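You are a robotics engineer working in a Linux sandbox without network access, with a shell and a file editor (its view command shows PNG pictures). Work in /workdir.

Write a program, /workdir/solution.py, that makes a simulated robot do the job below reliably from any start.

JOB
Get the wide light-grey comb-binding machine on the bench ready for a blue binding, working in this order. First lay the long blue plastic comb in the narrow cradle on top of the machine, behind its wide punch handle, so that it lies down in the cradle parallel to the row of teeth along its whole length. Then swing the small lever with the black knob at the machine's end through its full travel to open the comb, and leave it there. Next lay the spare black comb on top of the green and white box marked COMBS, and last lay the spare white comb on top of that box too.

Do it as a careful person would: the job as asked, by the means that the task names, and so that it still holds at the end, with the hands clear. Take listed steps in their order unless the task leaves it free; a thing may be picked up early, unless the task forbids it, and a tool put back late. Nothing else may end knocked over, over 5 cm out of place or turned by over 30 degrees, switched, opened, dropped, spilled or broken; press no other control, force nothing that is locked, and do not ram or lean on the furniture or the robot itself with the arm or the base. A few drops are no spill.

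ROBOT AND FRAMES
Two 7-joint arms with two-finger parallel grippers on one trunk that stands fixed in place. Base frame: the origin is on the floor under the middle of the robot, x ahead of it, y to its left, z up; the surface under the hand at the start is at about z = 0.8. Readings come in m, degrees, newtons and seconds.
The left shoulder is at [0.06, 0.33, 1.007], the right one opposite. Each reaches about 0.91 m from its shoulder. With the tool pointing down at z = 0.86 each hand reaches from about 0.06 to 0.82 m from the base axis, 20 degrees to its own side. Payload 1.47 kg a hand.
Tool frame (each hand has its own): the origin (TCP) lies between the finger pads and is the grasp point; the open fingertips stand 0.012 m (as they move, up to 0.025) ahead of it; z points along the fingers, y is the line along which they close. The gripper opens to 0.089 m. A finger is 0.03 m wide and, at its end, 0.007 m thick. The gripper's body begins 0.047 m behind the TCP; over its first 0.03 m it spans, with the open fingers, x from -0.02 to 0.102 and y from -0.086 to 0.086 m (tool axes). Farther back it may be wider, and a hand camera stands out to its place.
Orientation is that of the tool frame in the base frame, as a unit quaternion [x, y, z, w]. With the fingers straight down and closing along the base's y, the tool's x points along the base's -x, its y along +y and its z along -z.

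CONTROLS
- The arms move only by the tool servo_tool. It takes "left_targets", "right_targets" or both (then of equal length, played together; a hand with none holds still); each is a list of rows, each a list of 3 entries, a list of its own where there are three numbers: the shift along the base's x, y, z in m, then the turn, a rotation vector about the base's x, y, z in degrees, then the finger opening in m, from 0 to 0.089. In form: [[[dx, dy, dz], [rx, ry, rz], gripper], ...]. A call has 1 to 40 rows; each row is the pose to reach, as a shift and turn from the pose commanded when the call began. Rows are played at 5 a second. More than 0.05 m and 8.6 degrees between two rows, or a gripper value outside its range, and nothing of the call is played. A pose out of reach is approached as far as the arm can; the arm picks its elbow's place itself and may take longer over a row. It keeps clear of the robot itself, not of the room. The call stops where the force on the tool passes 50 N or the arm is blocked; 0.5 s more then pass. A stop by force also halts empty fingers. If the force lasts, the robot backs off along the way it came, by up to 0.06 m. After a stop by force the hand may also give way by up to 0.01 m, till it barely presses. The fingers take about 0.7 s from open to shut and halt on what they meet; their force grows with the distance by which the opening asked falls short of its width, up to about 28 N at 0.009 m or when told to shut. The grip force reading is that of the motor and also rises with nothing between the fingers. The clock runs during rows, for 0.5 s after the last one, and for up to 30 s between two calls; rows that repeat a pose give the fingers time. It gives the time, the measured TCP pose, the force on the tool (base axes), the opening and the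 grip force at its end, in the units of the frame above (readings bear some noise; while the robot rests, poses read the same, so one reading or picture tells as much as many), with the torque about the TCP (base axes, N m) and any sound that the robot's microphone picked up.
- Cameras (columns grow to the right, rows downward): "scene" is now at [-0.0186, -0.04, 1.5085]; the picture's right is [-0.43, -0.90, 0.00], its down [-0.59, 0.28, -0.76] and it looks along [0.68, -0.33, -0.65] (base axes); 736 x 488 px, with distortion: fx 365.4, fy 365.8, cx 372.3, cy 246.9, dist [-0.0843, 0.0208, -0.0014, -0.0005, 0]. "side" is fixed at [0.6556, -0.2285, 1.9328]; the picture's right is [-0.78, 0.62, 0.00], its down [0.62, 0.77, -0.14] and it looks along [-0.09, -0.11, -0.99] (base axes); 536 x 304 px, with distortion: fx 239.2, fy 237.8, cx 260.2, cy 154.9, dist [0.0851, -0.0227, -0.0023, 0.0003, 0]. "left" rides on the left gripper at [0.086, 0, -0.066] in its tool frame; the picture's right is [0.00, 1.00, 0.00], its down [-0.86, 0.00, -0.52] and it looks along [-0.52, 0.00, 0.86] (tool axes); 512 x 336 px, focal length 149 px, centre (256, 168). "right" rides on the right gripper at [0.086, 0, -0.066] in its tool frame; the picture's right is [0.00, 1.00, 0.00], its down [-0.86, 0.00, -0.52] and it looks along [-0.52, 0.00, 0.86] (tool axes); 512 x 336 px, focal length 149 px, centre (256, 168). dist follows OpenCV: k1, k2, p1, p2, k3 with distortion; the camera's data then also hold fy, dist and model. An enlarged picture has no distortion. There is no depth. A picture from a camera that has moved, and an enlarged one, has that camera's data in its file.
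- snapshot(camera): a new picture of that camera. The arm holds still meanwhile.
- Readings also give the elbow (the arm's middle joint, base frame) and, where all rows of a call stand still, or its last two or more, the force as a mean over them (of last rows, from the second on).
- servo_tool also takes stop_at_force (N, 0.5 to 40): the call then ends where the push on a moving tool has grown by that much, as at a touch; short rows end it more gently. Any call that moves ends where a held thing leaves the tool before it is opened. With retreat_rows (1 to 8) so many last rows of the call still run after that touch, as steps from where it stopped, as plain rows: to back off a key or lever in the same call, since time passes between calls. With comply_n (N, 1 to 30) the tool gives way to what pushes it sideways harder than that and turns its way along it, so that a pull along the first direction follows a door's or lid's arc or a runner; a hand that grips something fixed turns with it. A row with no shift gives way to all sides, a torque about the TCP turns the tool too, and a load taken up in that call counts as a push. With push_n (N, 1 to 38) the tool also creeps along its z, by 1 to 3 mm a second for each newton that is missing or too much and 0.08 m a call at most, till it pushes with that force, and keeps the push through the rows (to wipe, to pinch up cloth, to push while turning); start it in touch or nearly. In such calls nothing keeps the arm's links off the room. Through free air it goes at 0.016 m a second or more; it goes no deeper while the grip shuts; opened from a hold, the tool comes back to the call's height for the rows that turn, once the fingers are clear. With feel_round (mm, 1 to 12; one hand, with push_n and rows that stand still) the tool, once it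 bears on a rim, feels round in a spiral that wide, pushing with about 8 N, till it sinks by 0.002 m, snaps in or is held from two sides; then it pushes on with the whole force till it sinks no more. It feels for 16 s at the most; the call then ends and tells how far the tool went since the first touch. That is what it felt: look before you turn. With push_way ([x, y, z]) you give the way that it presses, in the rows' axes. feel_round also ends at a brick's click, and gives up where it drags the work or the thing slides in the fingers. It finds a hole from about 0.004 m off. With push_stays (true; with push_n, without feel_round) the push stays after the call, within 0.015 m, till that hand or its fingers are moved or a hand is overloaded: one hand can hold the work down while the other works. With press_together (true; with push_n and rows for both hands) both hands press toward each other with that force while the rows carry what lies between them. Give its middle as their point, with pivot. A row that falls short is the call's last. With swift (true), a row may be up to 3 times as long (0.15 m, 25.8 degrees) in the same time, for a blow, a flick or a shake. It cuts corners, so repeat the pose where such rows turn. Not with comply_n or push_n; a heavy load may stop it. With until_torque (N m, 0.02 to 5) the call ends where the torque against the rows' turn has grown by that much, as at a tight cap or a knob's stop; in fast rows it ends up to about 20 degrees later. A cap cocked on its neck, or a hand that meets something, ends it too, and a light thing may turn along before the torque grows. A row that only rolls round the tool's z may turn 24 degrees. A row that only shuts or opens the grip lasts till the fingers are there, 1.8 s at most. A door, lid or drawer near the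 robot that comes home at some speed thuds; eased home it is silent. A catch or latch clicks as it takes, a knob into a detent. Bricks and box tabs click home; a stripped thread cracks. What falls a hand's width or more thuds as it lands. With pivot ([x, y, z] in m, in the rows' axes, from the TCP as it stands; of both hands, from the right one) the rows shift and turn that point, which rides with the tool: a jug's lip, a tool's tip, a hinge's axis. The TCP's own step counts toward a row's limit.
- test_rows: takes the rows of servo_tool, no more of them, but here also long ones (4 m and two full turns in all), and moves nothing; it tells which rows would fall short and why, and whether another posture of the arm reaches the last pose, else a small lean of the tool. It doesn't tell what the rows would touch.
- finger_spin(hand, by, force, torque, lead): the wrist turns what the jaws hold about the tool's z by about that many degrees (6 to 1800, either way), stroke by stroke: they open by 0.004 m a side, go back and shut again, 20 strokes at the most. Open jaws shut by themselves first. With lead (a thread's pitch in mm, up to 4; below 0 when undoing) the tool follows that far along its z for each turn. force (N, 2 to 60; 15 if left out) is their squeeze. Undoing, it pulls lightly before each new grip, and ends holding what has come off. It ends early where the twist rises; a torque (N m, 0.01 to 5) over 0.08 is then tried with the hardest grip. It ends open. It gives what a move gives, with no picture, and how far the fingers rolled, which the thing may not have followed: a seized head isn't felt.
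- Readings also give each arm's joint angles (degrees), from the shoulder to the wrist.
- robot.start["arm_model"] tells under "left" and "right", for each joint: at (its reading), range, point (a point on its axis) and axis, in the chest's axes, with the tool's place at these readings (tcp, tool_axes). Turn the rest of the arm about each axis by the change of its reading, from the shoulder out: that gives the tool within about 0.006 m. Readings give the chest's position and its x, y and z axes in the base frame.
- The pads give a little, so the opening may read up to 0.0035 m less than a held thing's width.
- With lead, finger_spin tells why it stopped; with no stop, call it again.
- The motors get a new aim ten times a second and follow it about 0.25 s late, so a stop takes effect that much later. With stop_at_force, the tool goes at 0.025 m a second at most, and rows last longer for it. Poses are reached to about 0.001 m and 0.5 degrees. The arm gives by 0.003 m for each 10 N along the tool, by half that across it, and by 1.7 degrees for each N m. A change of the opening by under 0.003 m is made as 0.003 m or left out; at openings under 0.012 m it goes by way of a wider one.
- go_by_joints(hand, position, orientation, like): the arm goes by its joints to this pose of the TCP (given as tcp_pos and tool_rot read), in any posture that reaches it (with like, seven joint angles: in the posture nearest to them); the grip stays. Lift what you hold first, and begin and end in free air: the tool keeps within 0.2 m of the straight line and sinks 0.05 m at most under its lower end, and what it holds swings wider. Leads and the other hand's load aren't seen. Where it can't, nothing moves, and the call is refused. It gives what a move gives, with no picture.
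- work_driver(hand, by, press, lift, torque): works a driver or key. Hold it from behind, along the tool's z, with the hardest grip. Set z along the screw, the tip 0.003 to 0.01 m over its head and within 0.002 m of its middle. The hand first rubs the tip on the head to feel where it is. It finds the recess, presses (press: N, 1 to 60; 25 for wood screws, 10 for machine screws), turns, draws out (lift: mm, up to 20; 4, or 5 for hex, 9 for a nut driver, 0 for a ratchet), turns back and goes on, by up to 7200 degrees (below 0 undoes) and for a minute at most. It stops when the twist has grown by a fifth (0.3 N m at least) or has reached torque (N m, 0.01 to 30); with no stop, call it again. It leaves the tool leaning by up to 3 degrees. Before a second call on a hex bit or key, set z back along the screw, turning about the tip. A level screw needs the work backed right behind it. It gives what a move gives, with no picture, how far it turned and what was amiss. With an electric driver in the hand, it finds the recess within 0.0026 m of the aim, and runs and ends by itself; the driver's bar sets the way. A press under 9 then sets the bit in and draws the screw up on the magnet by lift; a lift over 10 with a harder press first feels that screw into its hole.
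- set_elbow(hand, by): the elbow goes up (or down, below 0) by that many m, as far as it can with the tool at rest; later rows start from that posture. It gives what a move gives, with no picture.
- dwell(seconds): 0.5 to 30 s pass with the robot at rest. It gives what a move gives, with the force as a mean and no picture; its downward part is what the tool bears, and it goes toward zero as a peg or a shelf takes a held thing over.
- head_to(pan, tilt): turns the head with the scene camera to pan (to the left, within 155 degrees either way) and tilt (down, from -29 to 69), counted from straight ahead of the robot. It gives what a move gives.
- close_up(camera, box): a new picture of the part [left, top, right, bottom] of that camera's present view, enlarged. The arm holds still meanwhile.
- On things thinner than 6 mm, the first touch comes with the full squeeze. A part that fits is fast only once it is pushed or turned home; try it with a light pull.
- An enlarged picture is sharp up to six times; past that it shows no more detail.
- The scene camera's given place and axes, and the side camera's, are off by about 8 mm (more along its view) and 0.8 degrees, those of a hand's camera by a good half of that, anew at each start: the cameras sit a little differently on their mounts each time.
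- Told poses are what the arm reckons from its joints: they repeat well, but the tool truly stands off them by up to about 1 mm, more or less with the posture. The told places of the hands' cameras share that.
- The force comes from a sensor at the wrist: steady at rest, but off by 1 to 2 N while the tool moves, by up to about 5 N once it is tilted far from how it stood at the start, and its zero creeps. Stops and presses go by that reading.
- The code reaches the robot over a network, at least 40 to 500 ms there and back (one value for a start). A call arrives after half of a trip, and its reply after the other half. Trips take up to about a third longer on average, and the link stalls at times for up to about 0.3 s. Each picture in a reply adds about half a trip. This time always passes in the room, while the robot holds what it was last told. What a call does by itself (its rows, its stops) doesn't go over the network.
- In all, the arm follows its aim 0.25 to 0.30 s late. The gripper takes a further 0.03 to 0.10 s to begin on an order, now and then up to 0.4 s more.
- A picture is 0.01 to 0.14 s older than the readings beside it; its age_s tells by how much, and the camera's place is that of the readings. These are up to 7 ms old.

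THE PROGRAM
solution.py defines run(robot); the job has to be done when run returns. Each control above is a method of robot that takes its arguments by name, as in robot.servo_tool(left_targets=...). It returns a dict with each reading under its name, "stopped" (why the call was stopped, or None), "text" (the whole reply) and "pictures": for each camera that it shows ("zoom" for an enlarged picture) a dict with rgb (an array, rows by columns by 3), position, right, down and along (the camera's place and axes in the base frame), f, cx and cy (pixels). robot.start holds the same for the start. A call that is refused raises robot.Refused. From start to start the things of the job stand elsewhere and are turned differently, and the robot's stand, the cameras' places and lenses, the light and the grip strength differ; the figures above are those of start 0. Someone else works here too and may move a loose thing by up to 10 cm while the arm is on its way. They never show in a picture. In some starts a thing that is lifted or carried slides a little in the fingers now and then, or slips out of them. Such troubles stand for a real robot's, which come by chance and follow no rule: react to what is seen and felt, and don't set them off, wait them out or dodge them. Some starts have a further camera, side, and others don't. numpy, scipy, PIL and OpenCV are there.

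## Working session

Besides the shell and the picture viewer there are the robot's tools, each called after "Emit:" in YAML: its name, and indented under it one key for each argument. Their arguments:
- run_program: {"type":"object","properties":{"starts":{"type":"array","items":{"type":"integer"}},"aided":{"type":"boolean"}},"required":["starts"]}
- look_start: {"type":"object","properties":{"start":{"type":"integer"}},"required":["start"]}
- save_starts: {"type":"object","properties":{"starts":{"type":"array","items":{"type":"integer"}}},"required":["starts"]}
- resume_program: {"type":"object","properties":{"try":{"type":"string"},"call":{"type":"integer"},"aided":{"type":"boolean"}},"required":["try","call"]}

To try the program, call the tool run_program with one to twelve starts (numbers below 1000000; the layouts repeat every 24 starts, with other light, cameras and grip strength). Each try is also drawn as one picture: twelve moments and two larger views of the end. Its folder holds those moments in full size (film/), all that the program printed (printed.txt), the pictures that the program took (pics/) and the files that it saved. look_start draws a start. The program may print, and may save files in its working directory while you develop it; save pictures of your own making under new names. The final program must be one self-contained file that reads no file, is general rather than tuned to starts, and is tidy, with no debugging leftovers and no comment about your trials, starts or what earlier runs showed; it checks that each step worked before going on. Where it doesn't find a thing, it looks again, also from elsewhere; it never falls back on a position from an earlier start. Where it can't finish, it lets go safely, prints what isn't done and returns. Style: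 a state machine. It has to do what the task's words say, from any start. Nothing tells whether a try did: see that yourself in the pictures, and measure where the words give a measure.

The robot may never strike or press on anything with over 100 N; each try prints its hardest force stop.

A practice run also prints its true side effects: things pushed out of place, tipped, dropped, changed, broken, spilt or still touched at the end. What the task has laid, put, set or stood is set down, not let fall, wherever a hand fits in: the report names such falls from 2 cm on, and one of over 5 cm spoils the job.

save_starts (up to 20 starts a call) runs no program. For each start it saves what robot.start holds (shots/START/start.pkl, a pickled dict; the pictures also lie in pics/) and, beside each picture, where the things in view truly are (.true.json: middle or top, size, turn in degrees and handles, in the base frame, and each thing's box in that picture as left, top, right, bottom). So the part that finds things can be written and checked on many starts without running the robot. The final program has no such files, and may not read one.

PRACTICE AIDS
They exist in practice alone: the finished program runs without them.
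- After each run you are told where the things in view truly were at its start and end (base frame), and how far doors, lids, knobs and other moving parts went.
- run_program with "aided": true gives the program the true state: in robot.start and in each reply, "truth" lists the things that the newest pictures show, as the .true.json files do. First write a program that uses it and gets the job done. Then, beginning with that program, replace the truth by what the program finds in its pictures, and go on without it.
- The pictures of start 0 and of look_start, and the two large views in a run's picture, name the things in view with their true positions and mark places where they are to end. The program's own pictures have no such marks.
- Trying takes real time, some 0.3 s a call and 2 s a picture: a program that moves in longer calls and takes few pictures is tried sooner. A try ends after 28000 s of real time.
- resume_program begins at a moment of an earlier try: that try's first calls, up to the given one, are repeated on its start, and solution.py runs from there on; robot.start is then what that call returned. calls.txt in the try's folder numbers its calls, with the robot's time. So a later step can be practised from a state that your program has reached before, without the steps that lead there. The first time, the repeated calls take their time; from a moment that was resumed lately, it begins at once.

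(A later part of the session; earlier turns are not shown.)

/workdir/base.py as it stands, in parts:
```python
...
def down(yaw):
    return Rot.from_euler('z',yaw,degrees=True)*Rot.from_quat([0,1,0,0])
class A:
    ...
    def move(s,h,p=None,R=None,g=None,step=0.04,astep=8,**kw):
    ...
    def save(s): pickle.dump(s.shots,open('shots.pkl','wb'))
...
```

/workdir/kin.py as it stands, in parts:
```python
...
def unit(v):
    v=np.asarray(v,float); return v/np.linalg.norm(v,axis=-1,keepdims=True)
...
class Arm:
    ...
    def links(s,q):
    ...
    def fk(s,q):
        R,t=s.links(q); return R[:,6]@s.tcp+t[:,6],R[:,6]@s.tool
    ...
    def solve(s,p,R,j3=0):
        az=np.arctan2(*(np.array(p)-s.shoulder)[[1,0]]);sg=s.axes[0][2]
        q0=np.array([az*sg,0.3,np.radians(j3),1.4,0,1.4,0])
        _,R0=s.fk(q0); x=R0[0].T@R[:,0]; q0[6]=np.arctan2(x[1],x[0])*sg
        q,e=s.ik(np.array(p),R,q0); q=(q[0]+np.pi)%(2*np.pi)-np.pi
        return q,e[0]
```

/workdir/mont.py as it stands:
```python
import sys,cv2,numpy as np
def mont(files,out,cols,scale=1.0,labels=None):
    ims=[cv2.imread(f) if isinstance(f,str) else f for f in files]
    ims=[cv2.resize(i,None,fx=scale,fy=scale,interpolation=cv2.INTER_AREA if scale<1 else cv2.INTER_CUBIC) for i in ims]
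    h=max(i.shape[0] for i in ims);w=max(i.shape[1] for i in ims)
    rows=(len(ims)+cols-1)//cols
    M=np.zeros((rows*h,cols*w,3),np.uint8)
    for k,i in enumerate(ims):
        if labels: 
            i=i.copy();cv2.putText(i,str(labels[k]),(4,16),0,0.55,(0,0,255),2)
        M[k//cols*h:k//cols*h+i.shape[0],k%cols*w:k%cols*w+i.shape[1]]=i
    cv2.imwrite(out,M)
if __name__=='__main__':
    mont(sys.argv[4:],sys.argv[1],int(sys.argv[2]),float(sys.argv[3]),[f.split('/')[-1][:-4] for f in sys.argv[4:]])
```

Emit:
run_program:
  starts: [2]
  aided: true

```text
start 2: the program ran to its end; ended at 38 s after 28 calls; force stops 0; side effects: none; picture: runs/006_start2/film.png
truly, at the start (base frame, m): binding comb middle [0.28, 0.05, 0.806], turned 90.0 degrees; comb cradle top [0.6, 0.05, 0.875], turned -90.0 degrees; comb opening lever middle [0.59, -0.138, 0.928], turned to 0.0 degrees (shut 0.0, open 70.0); binding comb middle [0.47, 0.29, 0.806], turned 0.0 degrees; comb box middle [0.276, 0.505, 0.83], turned 77.0 degrees; binding comb middle [0.47, 0.33, 0.806], turned 0.0 degrees; comb binder lever middle [0.441, 0.05, 1.011], turned to -0.0 degrees (shut 0.0, open 55.0); comb binder middle [0.485, 0.05, 0.846], turned -90.0 degrees; ink pad middle [0.536, -0.27, 0.808], turned -90.0 degrees
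truly, at the end (base frame, m): binding comb middle [0.28, 0.05, 0.806], turned 90.0 degrees; comb cradle top [0.6, 0.05, 0.875], turned -90.0 degrees; comb opening lever middle [0.59, -0.138, 0.928], turned to 0.0 degrees (shut 0.0, open 70.0); binding comb middle [0.47, 0.29, 0.806], turned 0.0 degrees; comb box middle [0.276, 0.505, 0.83], turned 77.0 degrees; binding comb middle [0.47, 0.33, 0.806], turned 0.0 degrees; comb binder lever middle [0.441, 0.05, 1.011], turned to -0.0 degrees (shut 0.0, open 55.0); check writer lever middle [0.791, 0.42, 0.973], turned to -0.0 degrees (shut 0.0, open 55.0); rubber stamp middle [0.526, -0.4, 0.839], turned -90.0 degrees; ink pad middle [0.536, -0.27, 0.808], turned -90.0 degrees; comb binder middle [0.485, 0.05, 0.846], turned -90.0 degrees; sharpener crank middle [0.648, -0.55, 0.923], turned to 0.0 degrees (shut 0.0, open 360.0); check writer middle [0.801, 0.42, 0.842], turned -90.0 degrees; time stamp print bar middle [0.786, -0.32, 0.952], slid to -0.0 (shut 0.0, open 0.002)
truly, parts that move: comb opening lever turns from 0 (shut) to 70 (open) degrees: 0 at the start, 0 to 0 on the way, 0 at the end; comb binder lever turns from 0 (shut) to 55 (open) degrees: -0 at the start, -0 to -0 on the way, -0 at the end; sharpener crank turns from 0 (shut) to 360 (open) degrees: 0 at the start, 0 to 0 on the way, 0 at the end; time stamp print bar slides from 0 (shut) to 2 (open) mm: -0 at the start, -0 to -0 on the way, -0 at the end; bench window right crank turns from 0 (shut) to 1440 (open) degrees: 0 at the start, 0 to 0 on the way, 0 at the end; check writer lever turns from 0 (shut) to 55 (open) degrees: -0 at the start, -0 to -0 on the way, -0 at the end
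 1.2971]
right_tcp_pos: [0.3768, -0.1067, 1.1674]
right_tool_rot: [0.0, 1.0, 0.0, 0.0]
right_contact_force: [-0.1, -0.1, -0.2]
right_torque: [0.02, -0.01, 0.0]
right_grip_width: 0.0888
right_grip_force: 0.1
right_joint angles: [50.6, -14.8, -12.4, 98.8, -3.2, 95.7, -141.8]
right_elbow: [0.0528, -0.3569, 1.303]
chest position: [-0.0002, -0.0, 1.0068]
chest axes: [[1.0, 0.0, 0.0], [0.0, 1.0, 0.0], [0.0, 0.0, 1.0]]
head pan, tilt: [26.9, 56.3]
go right [0.45, -0.6, 1.15] [-34.7   1.8   0.   84.6   0.   93.6  -4.7] 0.0 -> [-21.1, 1.9, -14.0, 84.5, 0.5, 93.8, -5.2] [0.4497, -0.6001, 1.1503] 3.5 None
dict_keys(['stopped', 'text', 't', 'left_tcp_pos', 'left_tool_rot', 'left_contact_force', 'left_torque', 'left_grip_width', 'left_grip_force', 'left_joint angles', 'left_elbow', 'right_tcp_pos', 'right_tool_rot', 'right_contact_force', 'right_torque', 'right_grip_width', 'right_grip_force', 'right_joint angles', 'right_elbow', 'chest position', 'chest axes', 'head pan, tilt', 'truth', 'pictures'])
go right [0.55, -0.15, 1.13] [20.2 11.   0.  76.5  0.  92.5  0.2] 0.0 -> [20.5, 11.0, -0.1, 76.7, -0.3, 92.4, 0.4] [0.5497, -0.148, 1.1294] 1.9 None
go left [0.4, 0.22, 1.2] [-17.2 -23.3   0.  116.4  53.2 102.2  77.3] 0.0 -> [-16.3, -23.2, -0.6, 116.3, 52.7, 102.0, 77.5] [0.3998, 0.2199, 1.1999] 2.7 None
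go right [0.45, -0.15, 1.13] [ 24.8  -8.2   0.   99.    0.   89.2 -65.2] 0.0 -> [21.3, -8.5, 3.1, 99.5, 0.3, 88.8, -65.6] [0.45, -0.1504, 1.1299] 2.4 None
move right [ 0.45   -0.1504  1.1299] err [-0.0001  0.      0.    ] 0.18 None [0.1, -0.1, 0.1] 0.0205 [21.3, -8.5, 3.2, 99.4, 0.4, 88.8, -65.5] []
move right [ 0.4499 -0.1504  1.1299] err [0. 0. 0.] 0.0 None [0.1, -0.1, 0.1] 0.0205 [21.3, -8.5, 3.1, 99.4, 0.4, 88.8, -65.5] []
go right [0.45, -0.15, 1.13] [24.8 -8.2  0.  99.   0.  89.2 24.8] 0.0 -> [21.0, -8.1, 3.6, 99.0, 0.2, 89.3, 24.5] [0.45, -0.1498, 1.1298] 2.9 None
go left [0.55, 0.3, 1.13] [ 3.5  4.1  0.  85.2  0.  90.7  3.5] 0.0 -> [-5.4, 4.2, 9.3, 85.2, -0.5, 90.7, 3.8] [0.5502, 0.2999, 1.1298] 2.7 None
go right [0.4, -0.12, 1.2] [  2.1 -26.3   0.  120.7  55.2  85.8  87.6] 0.0 -> [2.4, -26.4, -0.2, 120.7, 55.1, 85.7, 87.9] [0.4002, -0.1202, 1.2006] 2.1 None
go right [0.4, -0.3, 1.15] [-38.8 -29.4  30.  109.4  14.3  96.3 -10.5] 0.0 -> [-39.3, -29.7, 30.1, 109.6, 14.5, 96.2, -10.6] [0.4, -0.3005, 1.1504] 3.2 None
go right [0.4, -0.3, 1.15] [ 48.9 -29.3 -30.  109.4 -14.3  96.3  20.6] 0.0 -> [45.6, -28.6, -28.0, 109.6, -13.1, 95.8, 19.5] [0.4004, -0.3, 1.15] 2.5 None
```

```bash
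cd /workdir; cat > ov.py <<'E'
import pickle,sys,cv2,numpy as np
from kin import *
from mont import mont
def proj(pic,P):
    d=np.atleast_2d(P)-pic['position']; z=d@pic['along']; x=d@pic['right']/z; y=d@pic['down']/z
    if 'dist' in pic:
        k1,k2,p1,p2,k3=pic['dist']; r2=np.minimum(x*x+y*y,2.5); k=1+k1*r2+k2*r2*r2
        x,y=x*k+2*p1*x*y+p2*(r2+2*x*x),y*k+p1*(r2+2*y*y)+2*p2*x*y
    return np.c_[pic['cx']+pic['f']*x,pic['cy']+pic.get('fy',pic['f'])*y],z
# link, a, b, radius in the zero posture from the shoulder
CAPS=eval(open('caps.txt').read())
def draw(st,last,pic,sc=1.5):
    im=cv2.resize(pic['rgb'][...,::-1],None,fx=sc,fy=sc,interpolation=cv2.INTER_CUBIC)
    for h in('left','right'):
        arm=Arm(st,h);R,t=arm.links(np.radians(last[h+'_joint angles']))
        M=np.zeros(im.shape[:2],np.uint8)
        for k,a,b,r in CAPS:
            P=np.linspace(a,b,12)+arm.shoulder
            P=P@R[0,k].T+t[0,k]
            for c in P:
                v=c-pic['position'];D=np.linalg.norm(v);v/=D
                if v@pic['along']<0.45 or D<r*1.5: continue
                e1=unit(np.cross(v,[0.1,0.2,1]));e2=np.cross(v,e1);an=np.linspace(0,6.283,24)[:,None]
                uv,z=proj(pic,c+r*D/np.sqrt(D*D-r*r)*(np.cos(an)*e1+np.sin(an)*e2))
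                cv2.fillPoly(M,[np.round(uv*sc).astype(np.int32)],255)
        cs,_=cv2.findContours(M,cv2.RETR_LIST,cv2.CHAIN_APPROX_NONE); cv2.drawContours(im,cs,-1,(0,0,255),1)
        P=np.einsum('kij,kj->ki',R[0],arm.points)+t[0];P=np.r_[P,arm.fk(np.radians(last[h+'_joint angles']))[0]]
        uv,z=proj(pic,P)
        for i in range(7):
            if z[i]>0.1 and z[i+1]>0.1: cv2.line(im,tuple(np.round(uv[i]*sc).astype(int)),tuple(np.round(uv[i+1]*sc).astype(int)),(255,0,0),1)
    return im
if __name__=='__main__':
    st=pickle.load(open('shots/2/start.pkl','rb'))
    S=pickle.load(open('runs/006_start2/shots.pkl','rb'))
    ims=[]
    for i in map(int,sys.argv[1:]):
        last,c,r=S[i];pic=list(r['pictures'].values())[0]
        ims.append(draw(st,last,pic,660/pic['rgb'].shape[1]))
    mont(ims,'v/a.png',3,1,sys.argv[1:])
E
cat > caps.txt <<'E'
[(0,(0,0,-0.26),(0,0,0),0.05),
(1,(0,-0.03,0),(0,0.06,0),0.05),(1,(0,0.06,0),(0,0,0.15),0.045),
(2,(0,0,0.15),(0,0,0.22),0.048),(2,(0,0,0.22),(0.0525,0,0.293),0.045),(2,(0.0525,-0.06,0.293),(0.0525,0.02,0.293),0.045),
(3,(0.0525,-0.06,0.293),(-0.025,0,0.38),0.045),(3,(-0.025,0,0.38),(-0.025,0,0.50),0.042),
(4,(-0.025,0,0.50),(-0.025,0.05,0.6355),0.04),
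(5,(-0.025,-0.02,0.6355),(-0.025,0.05,0.6355),0.04),(5,(-0.101,0,0.62),(-0.101,0,0.73),0.042)]
E
python3 ov.py 0 1 2 3 4 5 6 8 9 10 11 12
```

```text
(no output)
```

View /workdir/v/a.png

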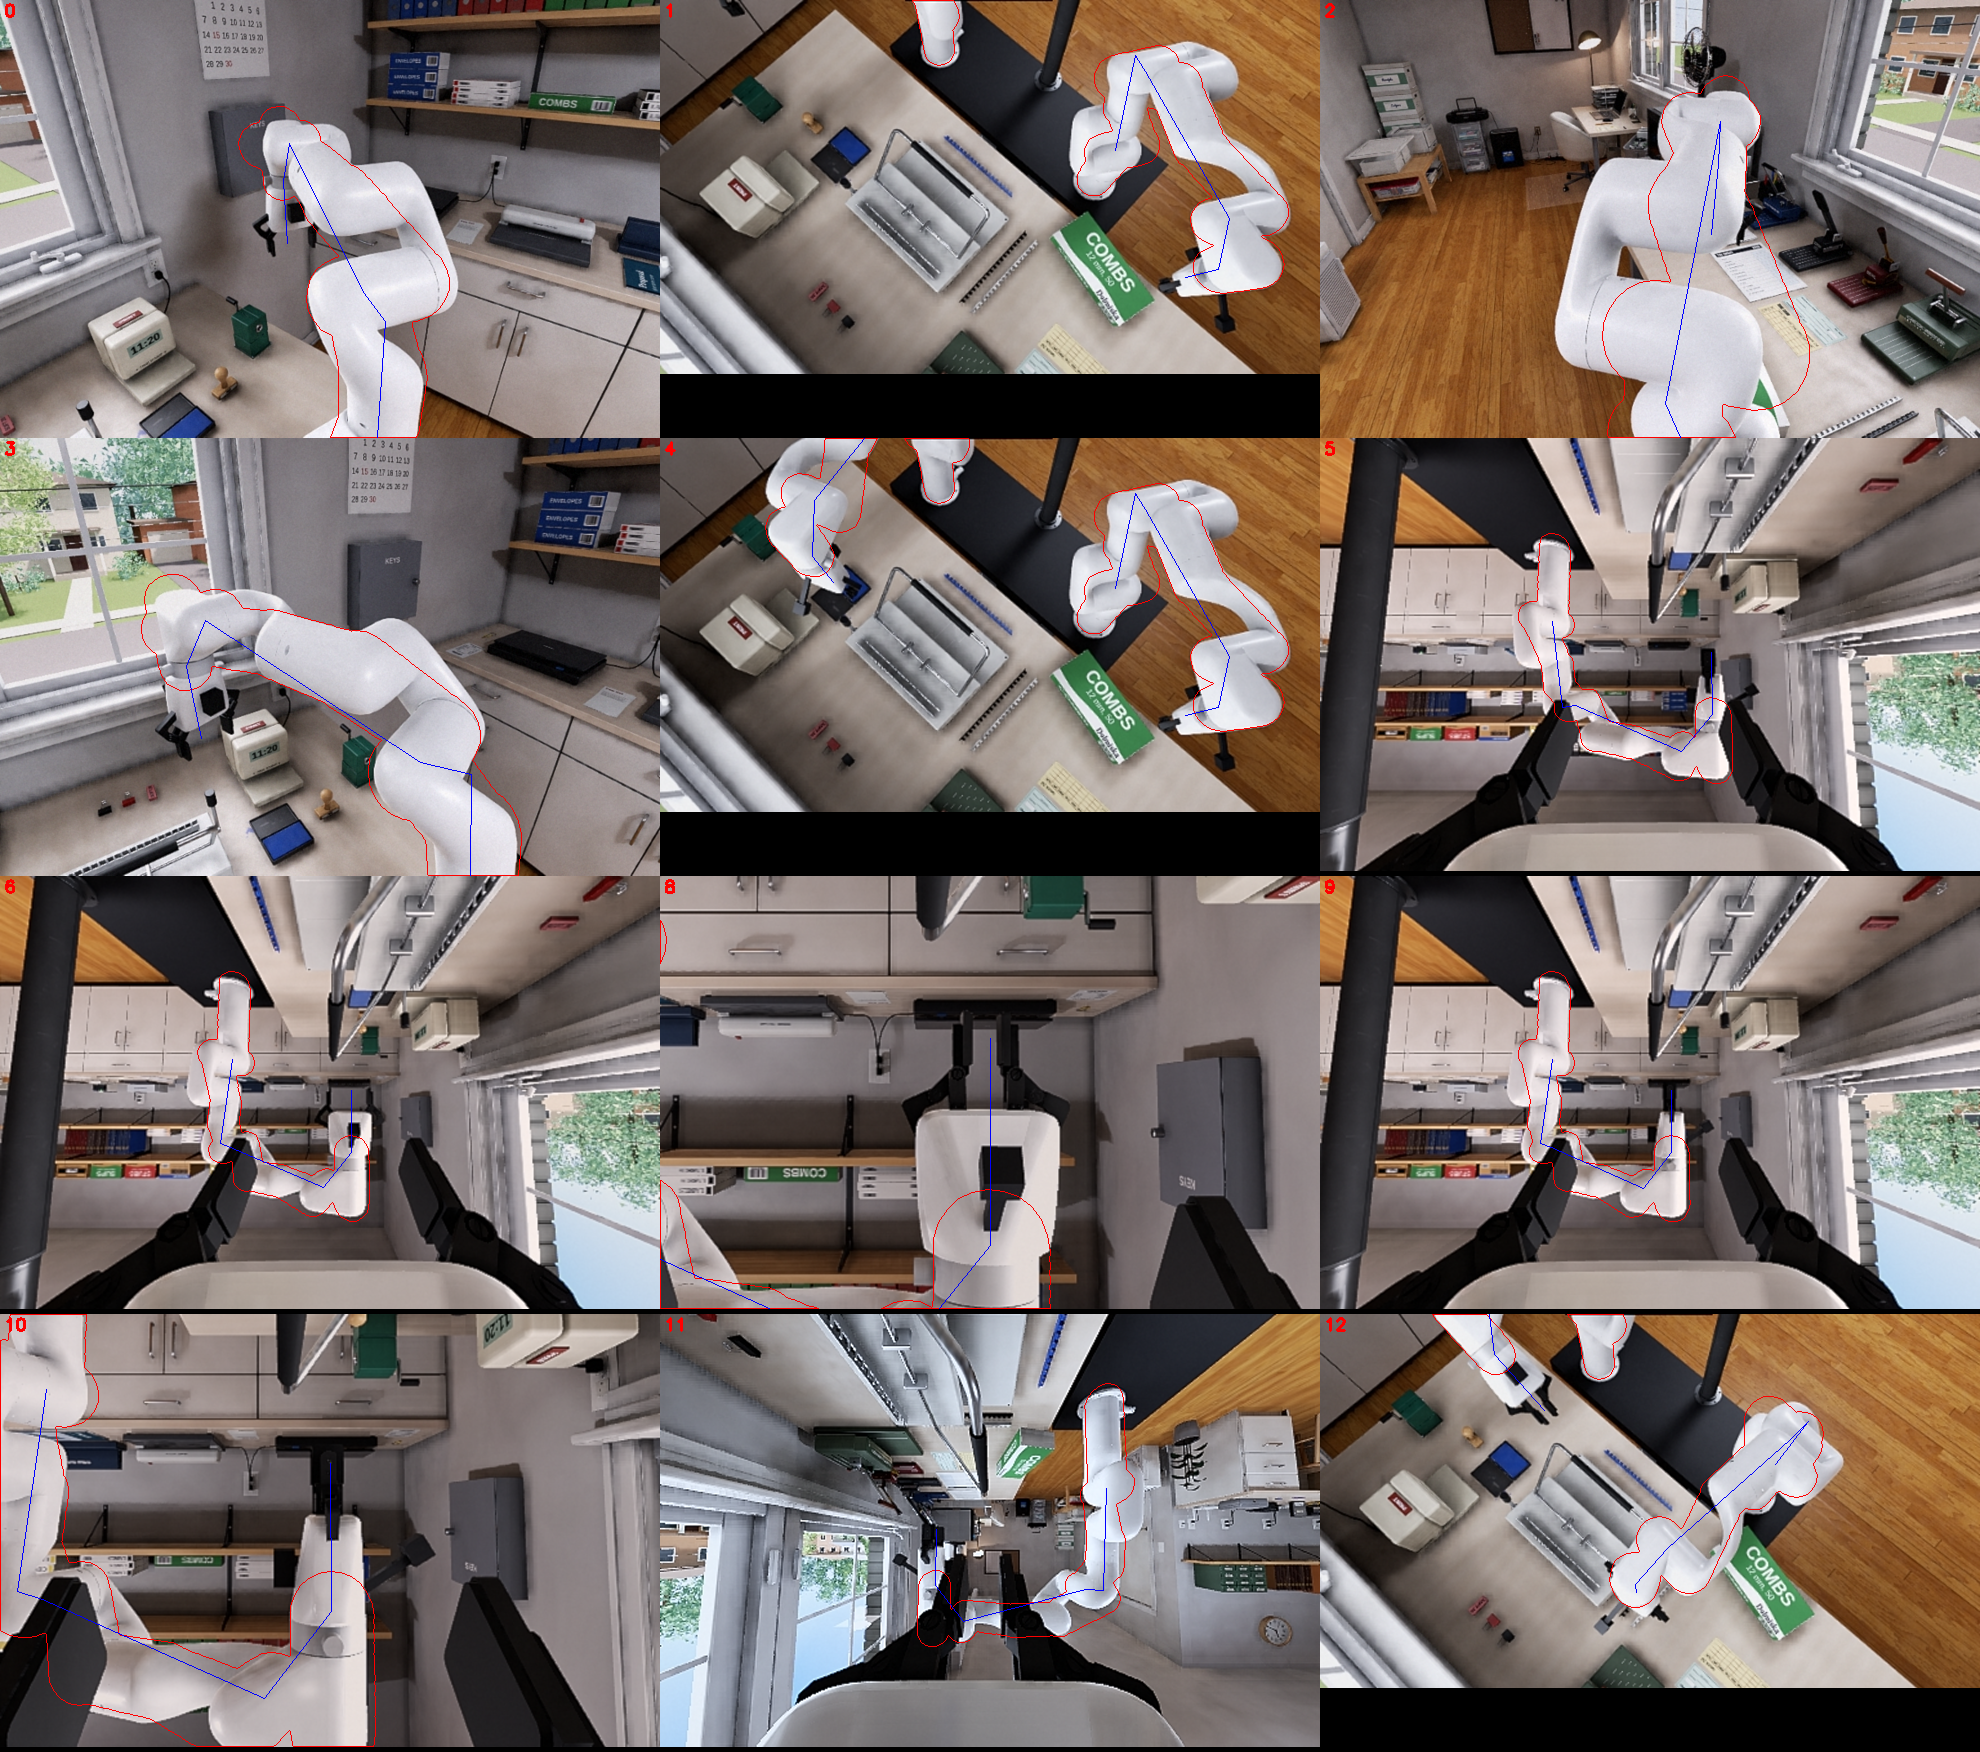

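```bash
cd /workdir; cat > caps.txt <<'E'
[(0,(0,0,-0.26),(0,0,0),0.052),(0,(0,-0.02,0),(0,0.03,0),0.052),
(1,(0,0.065,0),(0,0.06,0.08),0.05),(1,(0,0.06,0.08),(0,0,0.15),0.047),
(2,(0,0,0.15),(0,0,0.2),0.05),(2,(0,0,0.2),(0.0525,0,0.293),0.05),(2,(0.0525,-0.07,0.293),(0.0525,0.02,0.293),0.048),
(3,(0.0525,-0.07,0.293),(-0.025,-0.06,0.37),0.042),(3,(-0.025,-0.05,0.37),(-0.025,0,0.39),0.045),(3,(-0.025,0,0.39),(-0.025,0,0.49),0.046),
(4,(-0.025,0,0.49),(-0.025,-0.06,0.56),0.035),(4,(-0.025,-0.06,0.56),(-0.025,-0.05,0.6355),0.036),
(5,(-0.025,-0.045,0.6355),(-0.025,0.015,0.6355),0.042),(5,(-0.025,0,0.6355),(-0.101,0,0.645),0.042),(5,(-0.101,0,0.645),(-0.101,0,0.73),0.041)]
E
sed -i 's/P=np.linspace(a,b,12)+arm.shoulder/P=np.linspace(a,b,12)*[1,arm.axes[0][2],1]+arm.shoulder/' ov.py; python3 ov.py 0 1 2 3 6 12
cat > rect.py <<'E'
import pickle,cv2,numpy as np
from ov import proj
from kin import *
def rect(pic,o,ex,ey,xr,yr,res,grid=None,gain=1):
    xs=np.arange(xr[0],xr[1],res);ys=np.arange(yr[0],yr[1],res)
    X,Y=np.meshgrid(xs,ys);P=o+X.reshape(-1,1)*ex+Y.reshape(-1,1)*ey
    uv,z=proj(pic,P);uv=uv-0.5;uv[z<=0]=-1;uv=uv.reshape(*X.shape,2).astype(np.float32)
    im=cv2.remap(np.ascontiguousarray(pic['rgb'][...,::-1]),uv[...,0],uv[...,1],cv2.INTER_CUBIC)
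    im=(255*(im/255.)**(1/gain)).astype(np.uint8)
    if grid:
        ov=im.copy()
        for g in np.arange(np.ceil(xr[0]/grid),xr[1]/grid):
            x=int(round((g*grid-xr[0])/res));cv2.line(ov,(x,0),(x,len(ys)),(0,255,255),1);cv2.putText(im,str(int(round(g*grid*1000))),(x+1,10),0,0.35,(0,0,255));cv2.putText(ov,str(int(round(g*grid*1000))),(x+1,10),0,0.35,(0,0,255))
        for g in np.arange(np.ceil(yr[0]/grid),yr[1]/grid):
            y=int(round((g*grid-yr[0])/res));cv2.line(ov,(0,y),(len(xs),y),(0,255,255),1);cv2.putText(im,str(int(round(g*grid*1000))),(0,y-1),0,0.35,(0,0,255));cv2.putText(ov,str(int(round(g*grid*1000))),(0,y-1),0,0.35,(0,0,255))
        im=cv2.addWeighted(im,0.65,ov,0.35,0)
    return im
E
python3 - <<'E'
from rect import *
from mont import mont
S=pickle.load(open('runs/006_start2/shots.pkl','rb'))
ims=[]
for i,(ax,o) in ((8,(1,0)),(10,(0,0))):
    last,c,r=S[i];pic=r['pictures']['zoom'];R=Rot.from_quat(last['right_tool_rot']).as_matrix();p=np.array(last['right_tcp_pos'])
    ims.append(rect(pic,p,R[:,ax],R[:,2],(-0.08,0.12),(-0.17,0.04),0.00025,0.01,1.8))
mont(ims,'v/b.png',2)
E
```

```text
(no output)
```

View /workdir/v/a.png

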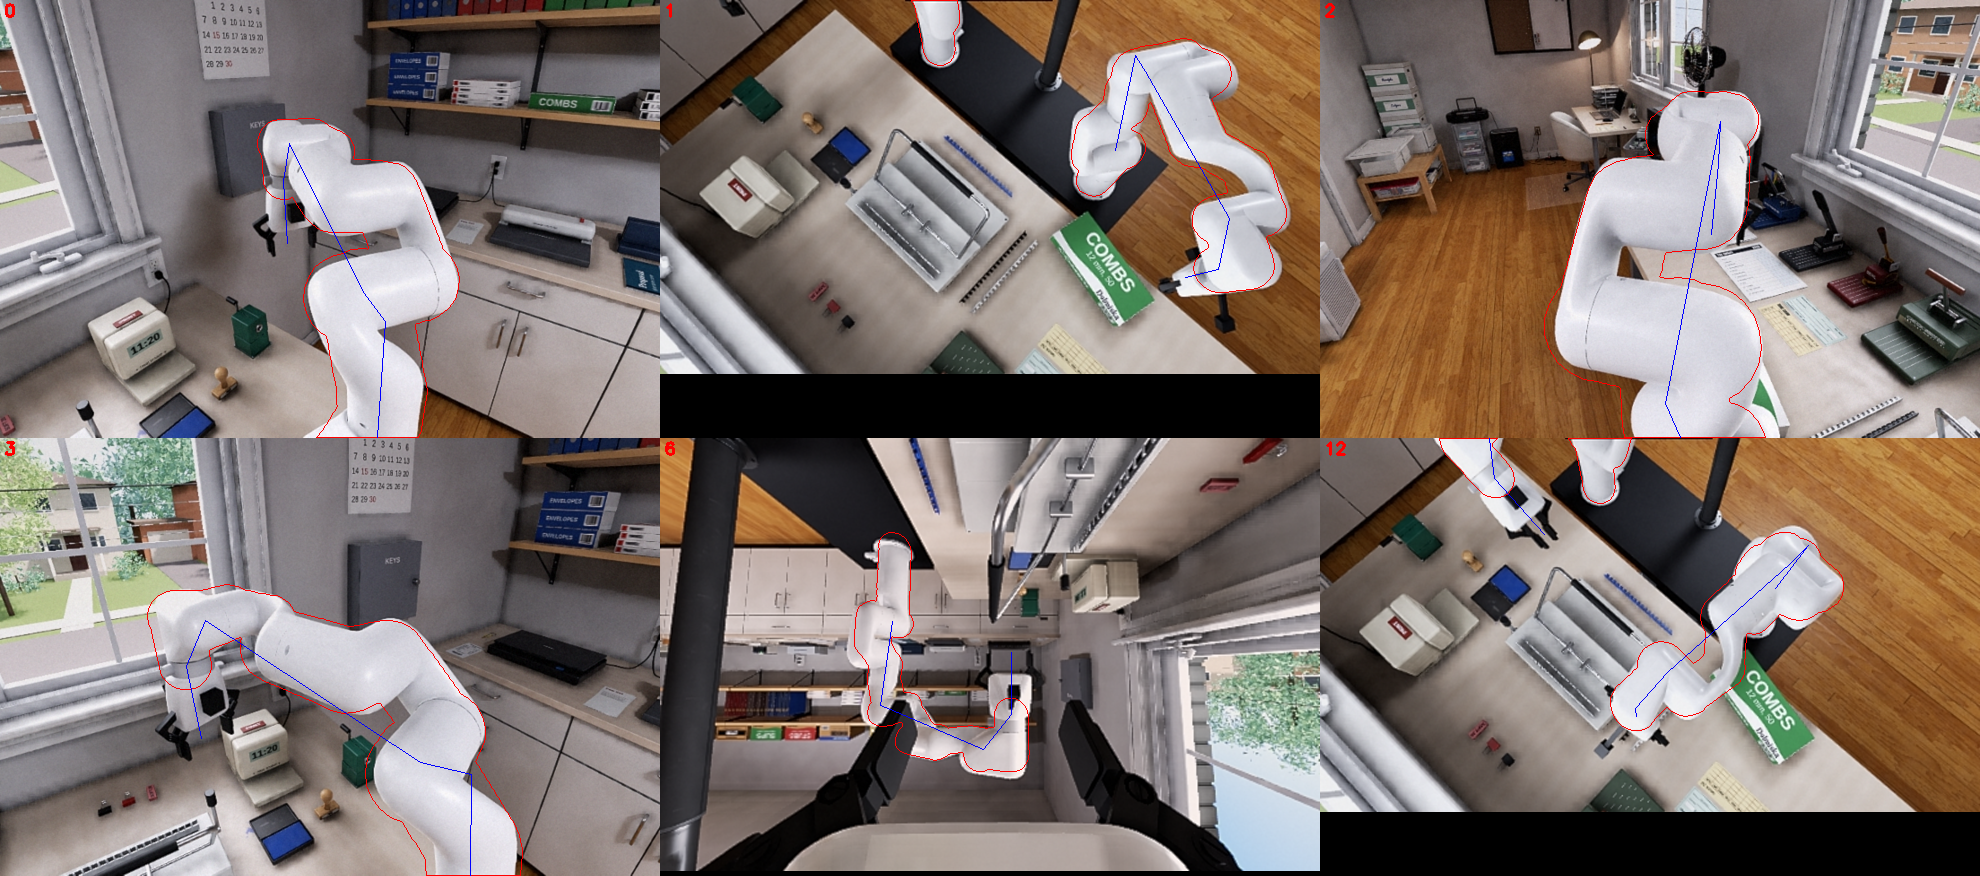

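View /workdir/v/b.png

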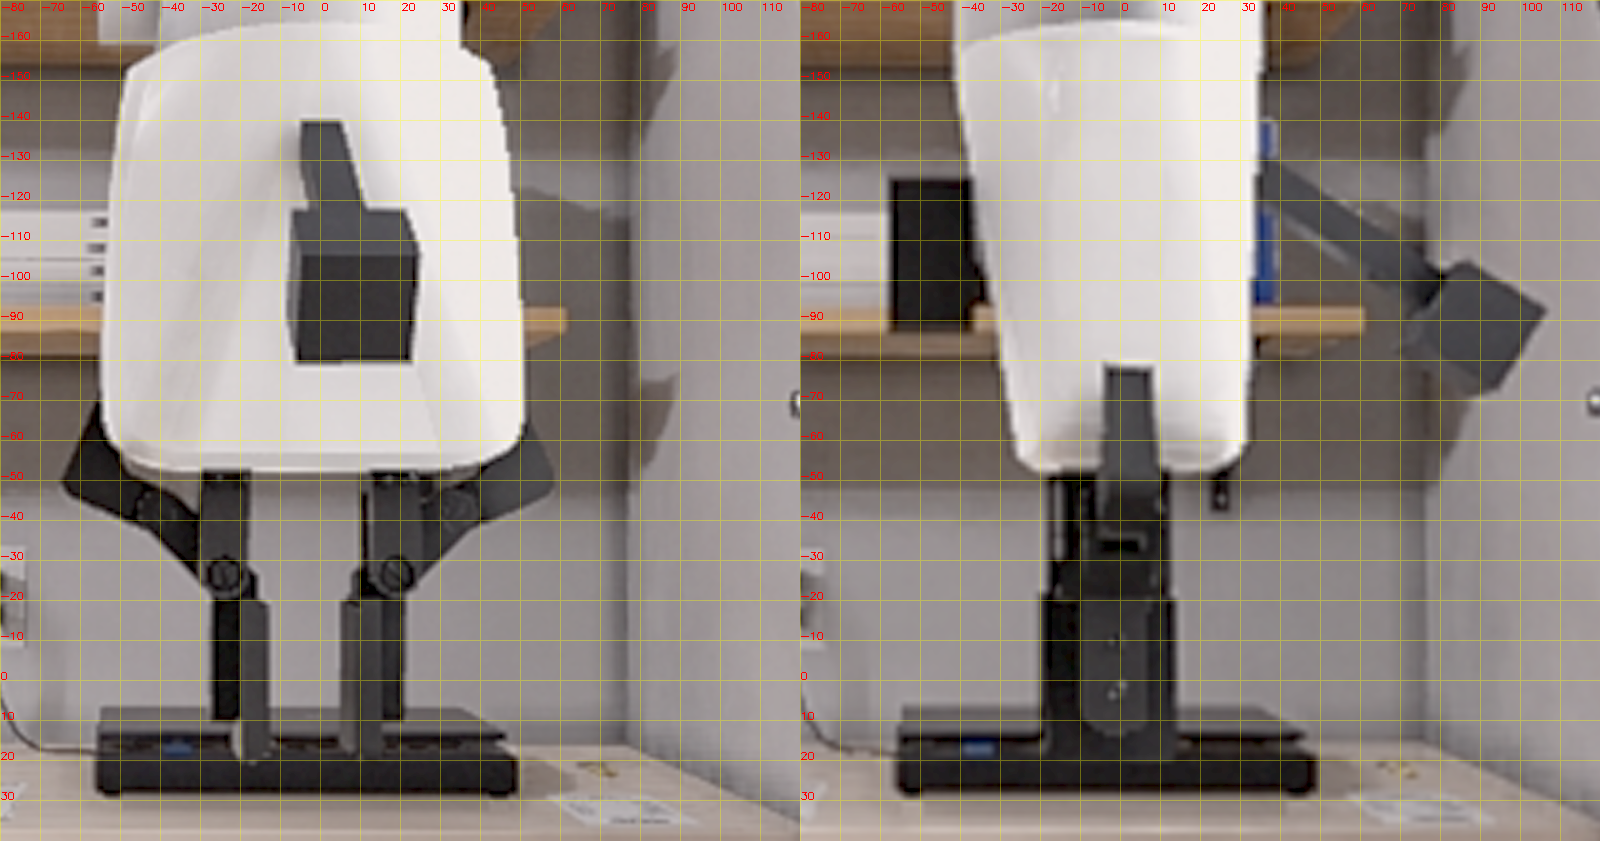

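```bash
cd /workdir; cat base.py kin.py > solution.py; cat >> solution.py <<'E'
def run(robot):
    a=A(robot); arms={h:Arm(robot.start,h) for h in('left','right')}
    def go(h,p,R,j3=0):
        q,e=arms[h].solve(p,R.as_matrix(),j3); t=a.last['t']
        if e>1e-4: print('noik',p); return
        try: a.last=robot.go_by_joints(hand=h,position=list(p),orientation=R.as_quat().tolist(),like=np.degrees(q).tolist())
        except robot.Refused as x: print('refused',x); return
        if a.last['stopped']: print(a.last['stopped'])
        a.last=robot.dwell(seconds=0.5)
    def sn(c):
        r=robot.snapshot(camera=c); a.shots.append((dict(a.last,pictures=None),c,r)); return r['pictures'][c]
    def zm(c,box):
        r=robot.close_up(camera=c,box=box); a.shots.append((dict(a.last,pictures=None),c,r))
    def z(h,pic,P,w):
        u,v=proj(pic,P); hh=w*336/512
        u=np.clip(u,w/2,512-w/2); v=np.clip(v,hh/2,336-hh/2)
        zm(h,[int(u-w/2),int(v-hh/2),int(u+w/2),int(v+hh/2)])
    def fingers(h):
        zm(h,[110,170,262,270]); zm(h,[250,170,402,270])
    E=lambda ax,d:Rot.from_euler(ax,d,degrees=True)
    go('right',[0.25,-0.55,1.2],down(120))
    h='left'
    for p,R in [([0.45,0.35,1.13],down(180)),([0.45,0.35,1.13],down(90)),([0.45,0.35,1.13],down(30)),([0.45,0.35,1.13],down(-90)),([0.5,0.25,1.15],E('x',-20)*down(-90)),([0.4,0.1,1.2],E('y',-25)*down(90)),([0.58,0.1,1.13],down(180)),([0.58,0.1,1.13],down(90))]:
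        go(h,p,R); pic=sn(h); zm(h,[128,20,384,188]); 
        if p[1]==0.35: fingers(h)
    go(h,[0.6,0.05,1.1],down(90))
    for y in (0.05,0.13):
      for yaw in (90,-90):
        go(h,[0.6,y,0.96],down(yaw)); pic=sn(h)
        for yy in (-0.08,0.05,0.18):
            u,v=proj(pic,[0.6,yy,0.885])
            if 0<v<250: z(h,pic,[0.6,yy,0.885],110)
    go(h,[0.6,0.2,0.96],down(-90))
    a.move(h,[0.66,0.2,0.96],E('y',-15)*down(-70)); pic=sn(h); z(h,pic,[0.6,0.19,0.885],100)
    a.move(h,[0.58,0.25,1.1],down(-90))
    go(h,[0.45,0.45,1.12],down(-90))
    for g in (0.06,0.03,0.012):
        a.move(h,g=g);a.move(h,g=g);sn(h);fingers(h)
    go(h,[0.25,0.6,1.2],down(-120))
    h='right'
    go(h,[0.45,-0.2,1.15],down(180)); sn(h); fingers(h)
    for p,R in [([0.55,-0.15,1.13],down(180)),([0.55,-0.15,1.13],down(90)),([0.55,-0.15,1.13],down(45)),([0.55,-0.15,1.13],down(-90)),([0.55,-0.22,1.05],E('x',40)*down(90)),([0.5,-0.25,1.0],E('x',60)*down(90))]:
        go(h,p,R); pic=sn(h); z(h,pic,[0.59,-0.138,0.91],120);fingers(h)
    go(h,[0.3,-0.5,1.2],down(120))
    a.last=robot.head_to(pan=5,tilt=50); sn('scene'); zm('scene',[230,130,506,313])
    a.save()
E
```

```text
(no output)
```

Emit:
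run_program:
  starts: [2]
  aided: true

```text
start 2: the program ran to its end; ended at 125 s after 137 calls; force stops 0; side effects: none; picture: runs/007_start2/film.png
truly, at the start (base frame, m): binding comb middle [0.28, 0.05, 0.806], turned 90.0 degrees; comb cradle top [0.6, 0.05, 0.875], turned -90.0 degrees; comb opening lever middle [0.59, -0.138, 0.928], turned to 0.0 degrees (shut 0.0, open 70.0); binding comb middle [0.47, 0.29, 0.806], turned 0.0 degrees; comb box middle [0.276, 0.505, 0.83], turned 77.0 degrees; binding comb middle [0.47, 0.33, 0.806], turned 0.0 degrees; comb binder lever middle [0.441, 0.05, 1.011], turned to -0.0 degrees (shut 0.0, open 55.0); comb binder middle [0.485, 0.05, 0.846], turned -90.0 degrees; ink pad middle [0.536, -0.27, 0.808], turned -90.0 degrees
truly, at the end (base frame, m): binding comb middle [0.28, 0.05, 0.806], turned 90.0 degrees; comb cradle top [0.6, 0.05, 0.875], turned -90.0 degrees; comb opening lever middle [0.59, -0.138, 0.928], turned to 0.0 degrees (shut 0.0, open 70.0); binding comb middle [0.47, 0.29, 0.806], turned 0.0 degrees; comb box middle [0.276, 0.505, 0.83], turned 77.0 degrees; binding comb middle [0.47, 0.33, 0.806], turned 0.0 degrees; rubber stamp middle [0.526, -0.4, 0.839], turned -90.0 degrees; sharpener crank middle [0.648, -0.55, 0.923], turned to 0.0 degrees (shut 0.0, open 360.0)
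truly, parts that move: comb opening lever turns from 0 (shut) to 70 (open) degrees: 0 at the start, 0 to 0 on the way, 0 at the end; comb binder lever turns from 0 (shut) to 55 (open) degrees: -0 at the start, -0 to -0 on the way, -0 at the end; check writer lever turns from 0 (shut) to 55 (open) degrees: -0 at the start, -0 to -0 on the way, -0 at the end; time stamp print bar slides from 0 (shut) to 2 (open) mm: -0 at the start, -0 to -0 on the way, -0 at the end; bench window right crank turns from 0 (shut) to 1440 (open) degrees: 0 at the start, 0 to 0 on the way, 0 at the end; sharpener crank turns from 0 (shut) to 360 (open) degrees: 0 at the start, 0 to 0 on the way, 0 at the end
move left [0.66 0.2  0.96] err [0.0005 0.     0.0007] 0.33 None [0.1, 0.2, -0.1] 0.0888 [16.3, 17.8, -3.6, 99.8, -2.6, 48.0, 124.6] []
move left [0.58 0.25 1.1 ] err [-0.0007  0.0001 -0.0013] 0.67 None [0.3, -0.1, -0.5] 0.0888 [11.4, 9.6, -2.9, 83.8, 0.4, 86.1, 98.7] []
move left [0.4501 0.4495 1.1205] err [0. 0. 0.] 0.16 None [0.0, 0.1, -0.1] 0.06 [-16.8, -12.8, -0.2, 105.3, 0.0, 87.5, 73.1] []
move left [0.4501 0.4495 1.1205] err [0. 0. 0.] 0.0 None [0.1, 0.1, -0.2] 0.06 [-16.8, -12.8, -0.2, 105.3, 0.0, 87.5, 73.1] []
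move left [0.4501 0.4495 1.1205] err [0. 0. 0.] 0.0 None [0.1, 0.1, -0.1] 0.0299 [-16.8, -12.8, -0.2, 105.3, 0.0, 87.5, 73.1] []
move left [0.4501 0.4495 1.1205] err [0. 0. 0.] 0.0 None [0.1, 0.1, -0.1] 0.0299 [-16.8, -12.8, -0.2, 105.3, 0.0, 87.5, 73.1] []
move left [0.4501 0.4495 1.1205] err [0. 0. 0.] 0.0 None [0.0, 0.1, 0.0] 0.012 [-16.8, -12.8, -0.2, 105.3, 0.0, 87.5, 73.1] []
move left [0.4501 0.4495 1.1205] err [0. 0. 0.] 0.0 None [0.1, 0.1, 0.0] 0.012 [-16.8, -12.8, -0.1, 105.3, 0.0, 87.5, 73.1] []
```

```bash
cd /workdir; cat > ba.py <<'E'
import pickle,cv2,numpy as np
from kin import *
from scipy.optimize import least_squares
np.set_printoptions(precision=4,suppress=True,linewidth=150)
def load(run):
    S=pickle.load(open(f'runs/{run}/shots.pkl','rb'))
    return [dict(list(r['pictures'].values())[0],cam=c,last=l,kind=list(r['pictures'])[0]) for l,c,r in S]
def corr(p,m):
    C=np.c_[p['right'],p['down'],p['along']];C=Rot.from_matrix(C).as_matrix()
    C2=C@Rot.from_rotvec(m[3:]).as_matrix()
    return dict(p,position=p['position']+C@m[:3],right=C2[:,0],down=C2[:,1],along=C2[:,2])
def rays(p,uv):
    return unit(((uv[:,0]-p['cx'])/p['f'])[:,None]*p['right']+((uv[:,1]-p['cy'])/p['f'])[:,None]*p['down']+p['along'])
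def feats(p):
    from rect import rect
    res=0.001
    im=rect(p,np.array([0,0,0.81]),np.array([1,0,0.]),np.array([0,1,0.]),(0.1,1.0),(-0.6,0.9),res)
    k,d=cv2.SIFT_create(contrastThreshold=0.02).detectAndCompute(cv2.cvtColor(im,cv2.COLOR_BGR2GRAY),None)
    xy=np.array([q.pt for q in k])*res+[0.1,-0.6]
    from ov import proj
    uv,z=proj(p,np.c_[xy,np.full(len(xy),0.81)])
    ok=(uv[:,0]>4)&(uv[:,0]<508)&(uv[:,1]>4)&(uv[:,1]<332)
    return xy[ok],uv[ok],d[ok]
def calib(V):
    F=[feats(p) for p in V];M=[]
    for i in range(len(V)):
        for j in range(i):
            if np.linalg.norm(V[i]['position']-V[j]['position'])<0.03 or len(F[i][2])<2 or len(F[j][2])<2: continue
            mm=[m for m,n in cv2.BFMatcher().knnMatch(F[i][2],F[j][2],k=2) if m.distance<0.7*n.distance and np.linalg.norm(F[i][0][m.queryIdx]-F[j][0][m.trainIdx])<0.04]
            if len(mm)>3: M.append((i,j,F[i][1][[m.queryIdx for m in mm]],F[j][1][[m.trainIdx for m in mm]]))
    def res(m,full=False):
        W=[corr(p,m) for p in V];out=[];P=[]
        for i,j,a,b in M:
            ra,rb=rays(W[i],a),rays(W[j],b);n=np.cross(ra,rb);d=W[j]['position']-W[i]['position']
            out.append(unit(n)@d)
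            if full: P.append(W[i]['position']+ra*(np.sum(np.cross(d,rb)*n,1)/np.sum(n*n,1))[:,None])
        if full: return np.concatenate(out),np.concatenate(P)
        return np.r_[np.concatenate(out)/0.0005,m[:3]/0.005,m[3:]/0.008]
    s=least_squares(res,np.zeros(6),loss='soft_l1');s=least_squares(res,s.x,loss='cauchy')
    r,P=res(s.x,True);ok=abs(r)<0.001
    z=P[ok,2];print('n',len(r),'med',np.median(abs(r)),'mount mm',s.x[:3]*1000,'deg',np.degrees(s.x[3:]),'sd',np.sqrt(np.diag(np.linalg.inv(s.jac.T@s.jac)))*1000,'table',np.median(z[abs(z-0.8)<0.012]),'box',np.median(z[abs(z-0.86)<0.01]))
    return s.x
if __name__=='__main__':
    V=load('007_start2')
    print([(i,p['cam'][0],p['kind'][0],round(p['f'])) for i,p in enumerate(V)])
    L=[p for p in V if p['cam']=='left' and p['f']<400]
    ml=calib(L);calib(L[:8]);calib([p for p in L if p['f']<200]);calib([p for p in L if p['f']>200])
    mr=calib([p for p in V if p['cam']=='right' and p['f']<400])
    pickle.dump(dict(left=ml,right=mr),open('mount2.pkl','wb'))
E
python3 ba.py
```

```text
[(0, 'l', 'l', 149), (1, 'l', 'z', 298), (2, 'l', 'z', 500), (3, 'l', 'z', 500), (4, 'l', 'l', 149), (5, 'l', 'z', 298), (6, 'l', 'z', 500), (7, 'l', 'z', 500), (8, 'l', 'l', 149), (9, 'l', 'z', 298), (10, 'l', 'z', 500), (11, 'l', 'z', 500), (12, 'l', 'l', 149), (13, 'l', 'z', 298), (14, 'l', 'z', 500), (15, 'l', 'z', 500), (16, 'l', 'l', 149), (17, 'l', 'z', 298), (18, 'l', 'l', 149), (19, 'l', 'z', 298), (20, 'l', 'l', 149), (21, 'l', 'z', 298), (22, 'l', 'l', 149), (23, 'l', 'z', 298), (24, 'l', 'l', 149), (25, 'l', 'z', 693), (26, 'l', 'z', 693), (27, 'l', 'z', 693), (28, 'l', 'l', 149), (29, 'l', 'z', 693), (30, 'l', 'z', 693), (31, 'l', 'z', 693), (32, 'l', 'l', 149), (33, 'l', 'z', 685), (34, 'l', 'z', 693), (35, 'l',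 'l', 149), (36, 'l', 'z', 693), (37, 'l', 'z', 693), (38, 'l', 'l', 149), (39, 'l', 'z', 758), (40, 'l', 'l', 149), (41, 'l', 'z', 500), (42, 'l', 'z', 500), (43, 'l', 'l', 149), (44, 'l', 'z', 500), (45, 'l', 'z', 500), (46, 'l', 'l', 149), (47, 'l', 'z', 500), (48, 'l', 'z', 500), (49, 'r', 'r', 149), (50, 'r', 'z', 500), (51, 'r', 'z', 500), (52, 'r', 'r', 149), (53, 'r', 'z', 633), (54, 'r', 'z', 500), (55, 'r', 'z', 500), (56, 'r', 'r', 149), (57, 'r', 'z', 633), (58, 'r', 'z', 500), (59, 'r', 'z', 500), (60, 'r', 'r', 149), (61, 'r', 'z', 633), (62, 'r', 'z', 500), (63, 'r', 'z', 500), (64, 'r', 'r', 149), (65, 'r', 'z', 633), (66, 'r', 'z', 500), (67, 'r', 'z', 500), (68, 'r', 'r', 149), (69, 'r', 'z', 633), (70, 'r', 'z', 500), (71, 'r', 'z', 500), (72, 'r', 'r', 149), (73, 'r', 'z', 635), (74, 'r', 'z', 500), (75, 'r', 'z', 500), (76, 's', 's', 388), (77, 's', 'z', 1015)]
n 2601 med 0.00042279000296002164 mount mm [ 0.908  -2.852  -5.1086] deg [0.2888 0.1741 0.0063] sd [0.0676 0.1737 0.1806 0.235  0.1514 0.1932] table 0.8025646221456801 box 0.861329453143479
n 1003 med 0.00012857442564099682 mount mm [ -0.1056  19.8309 133.8923] deg [  0.137  -18.9808   0.0341] sd [  0.0904  11.5555  19.1573   9.1086 126.0688   8.0651] table nan box nan
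n 1419 med 0.00044814953788973265 mount mm [ 0.7452 -2.52   -5.3891] deg [0.3093 0.1912 0.0147] sd [0.0956 0.2793 0.336  0.3288 0.1896 0.2405] table 0.8027479663015671 box 0.8618107508239998
n 384 med 0.00025069842124891123 mount mm [ 1.069  -2.8446 -5.2692] deg [0.2366 0.1399 0.0403] sd [0.194  0.4433 0.3303 0.6161 0.5158 0.7055] table 0.8041334119741377 box 0.862213426461018
n 349 med 0.0004918596091073117 mount mm [ 4.3561  0.4072 -5.8563] deg [ 0.1601  0.0245 -0.1352] sd [0.1155 0.4551 0.6223 0.8417 0.4471 0.6674] table 0.8027991784151391 box 0.8599385747243755
numpy/_core/fromnumeric.py:3860: RuntimeWarning: Mean of empty slice.
  return _methods._mean(a, axis=axis, dtype=dtype,
numpy/_core/_methods.py:144: RuntimeWarning: invalid value encountered in scalar divide
  ret = ret.dtype.type(ret / rcount)
```

```bash
cd /workdir; python3 - <<'E'
from ba import *
from mont import mont
V=load('007_start2')
g=lambda i:(255*(V[i]['rgb'][...,::-1]/255.)**0.6).astype(np.uint8)
ids=[2,3,6,7,41,42,47,48,50,51,25,26,27,29,30,31]
mont([g(i) if i not in range(24,32) else V[i]['rgb'][...,::-1].copy() for i in ids],'v/a.png',4,0.95,ids)
E
```

```text
(no output)
```

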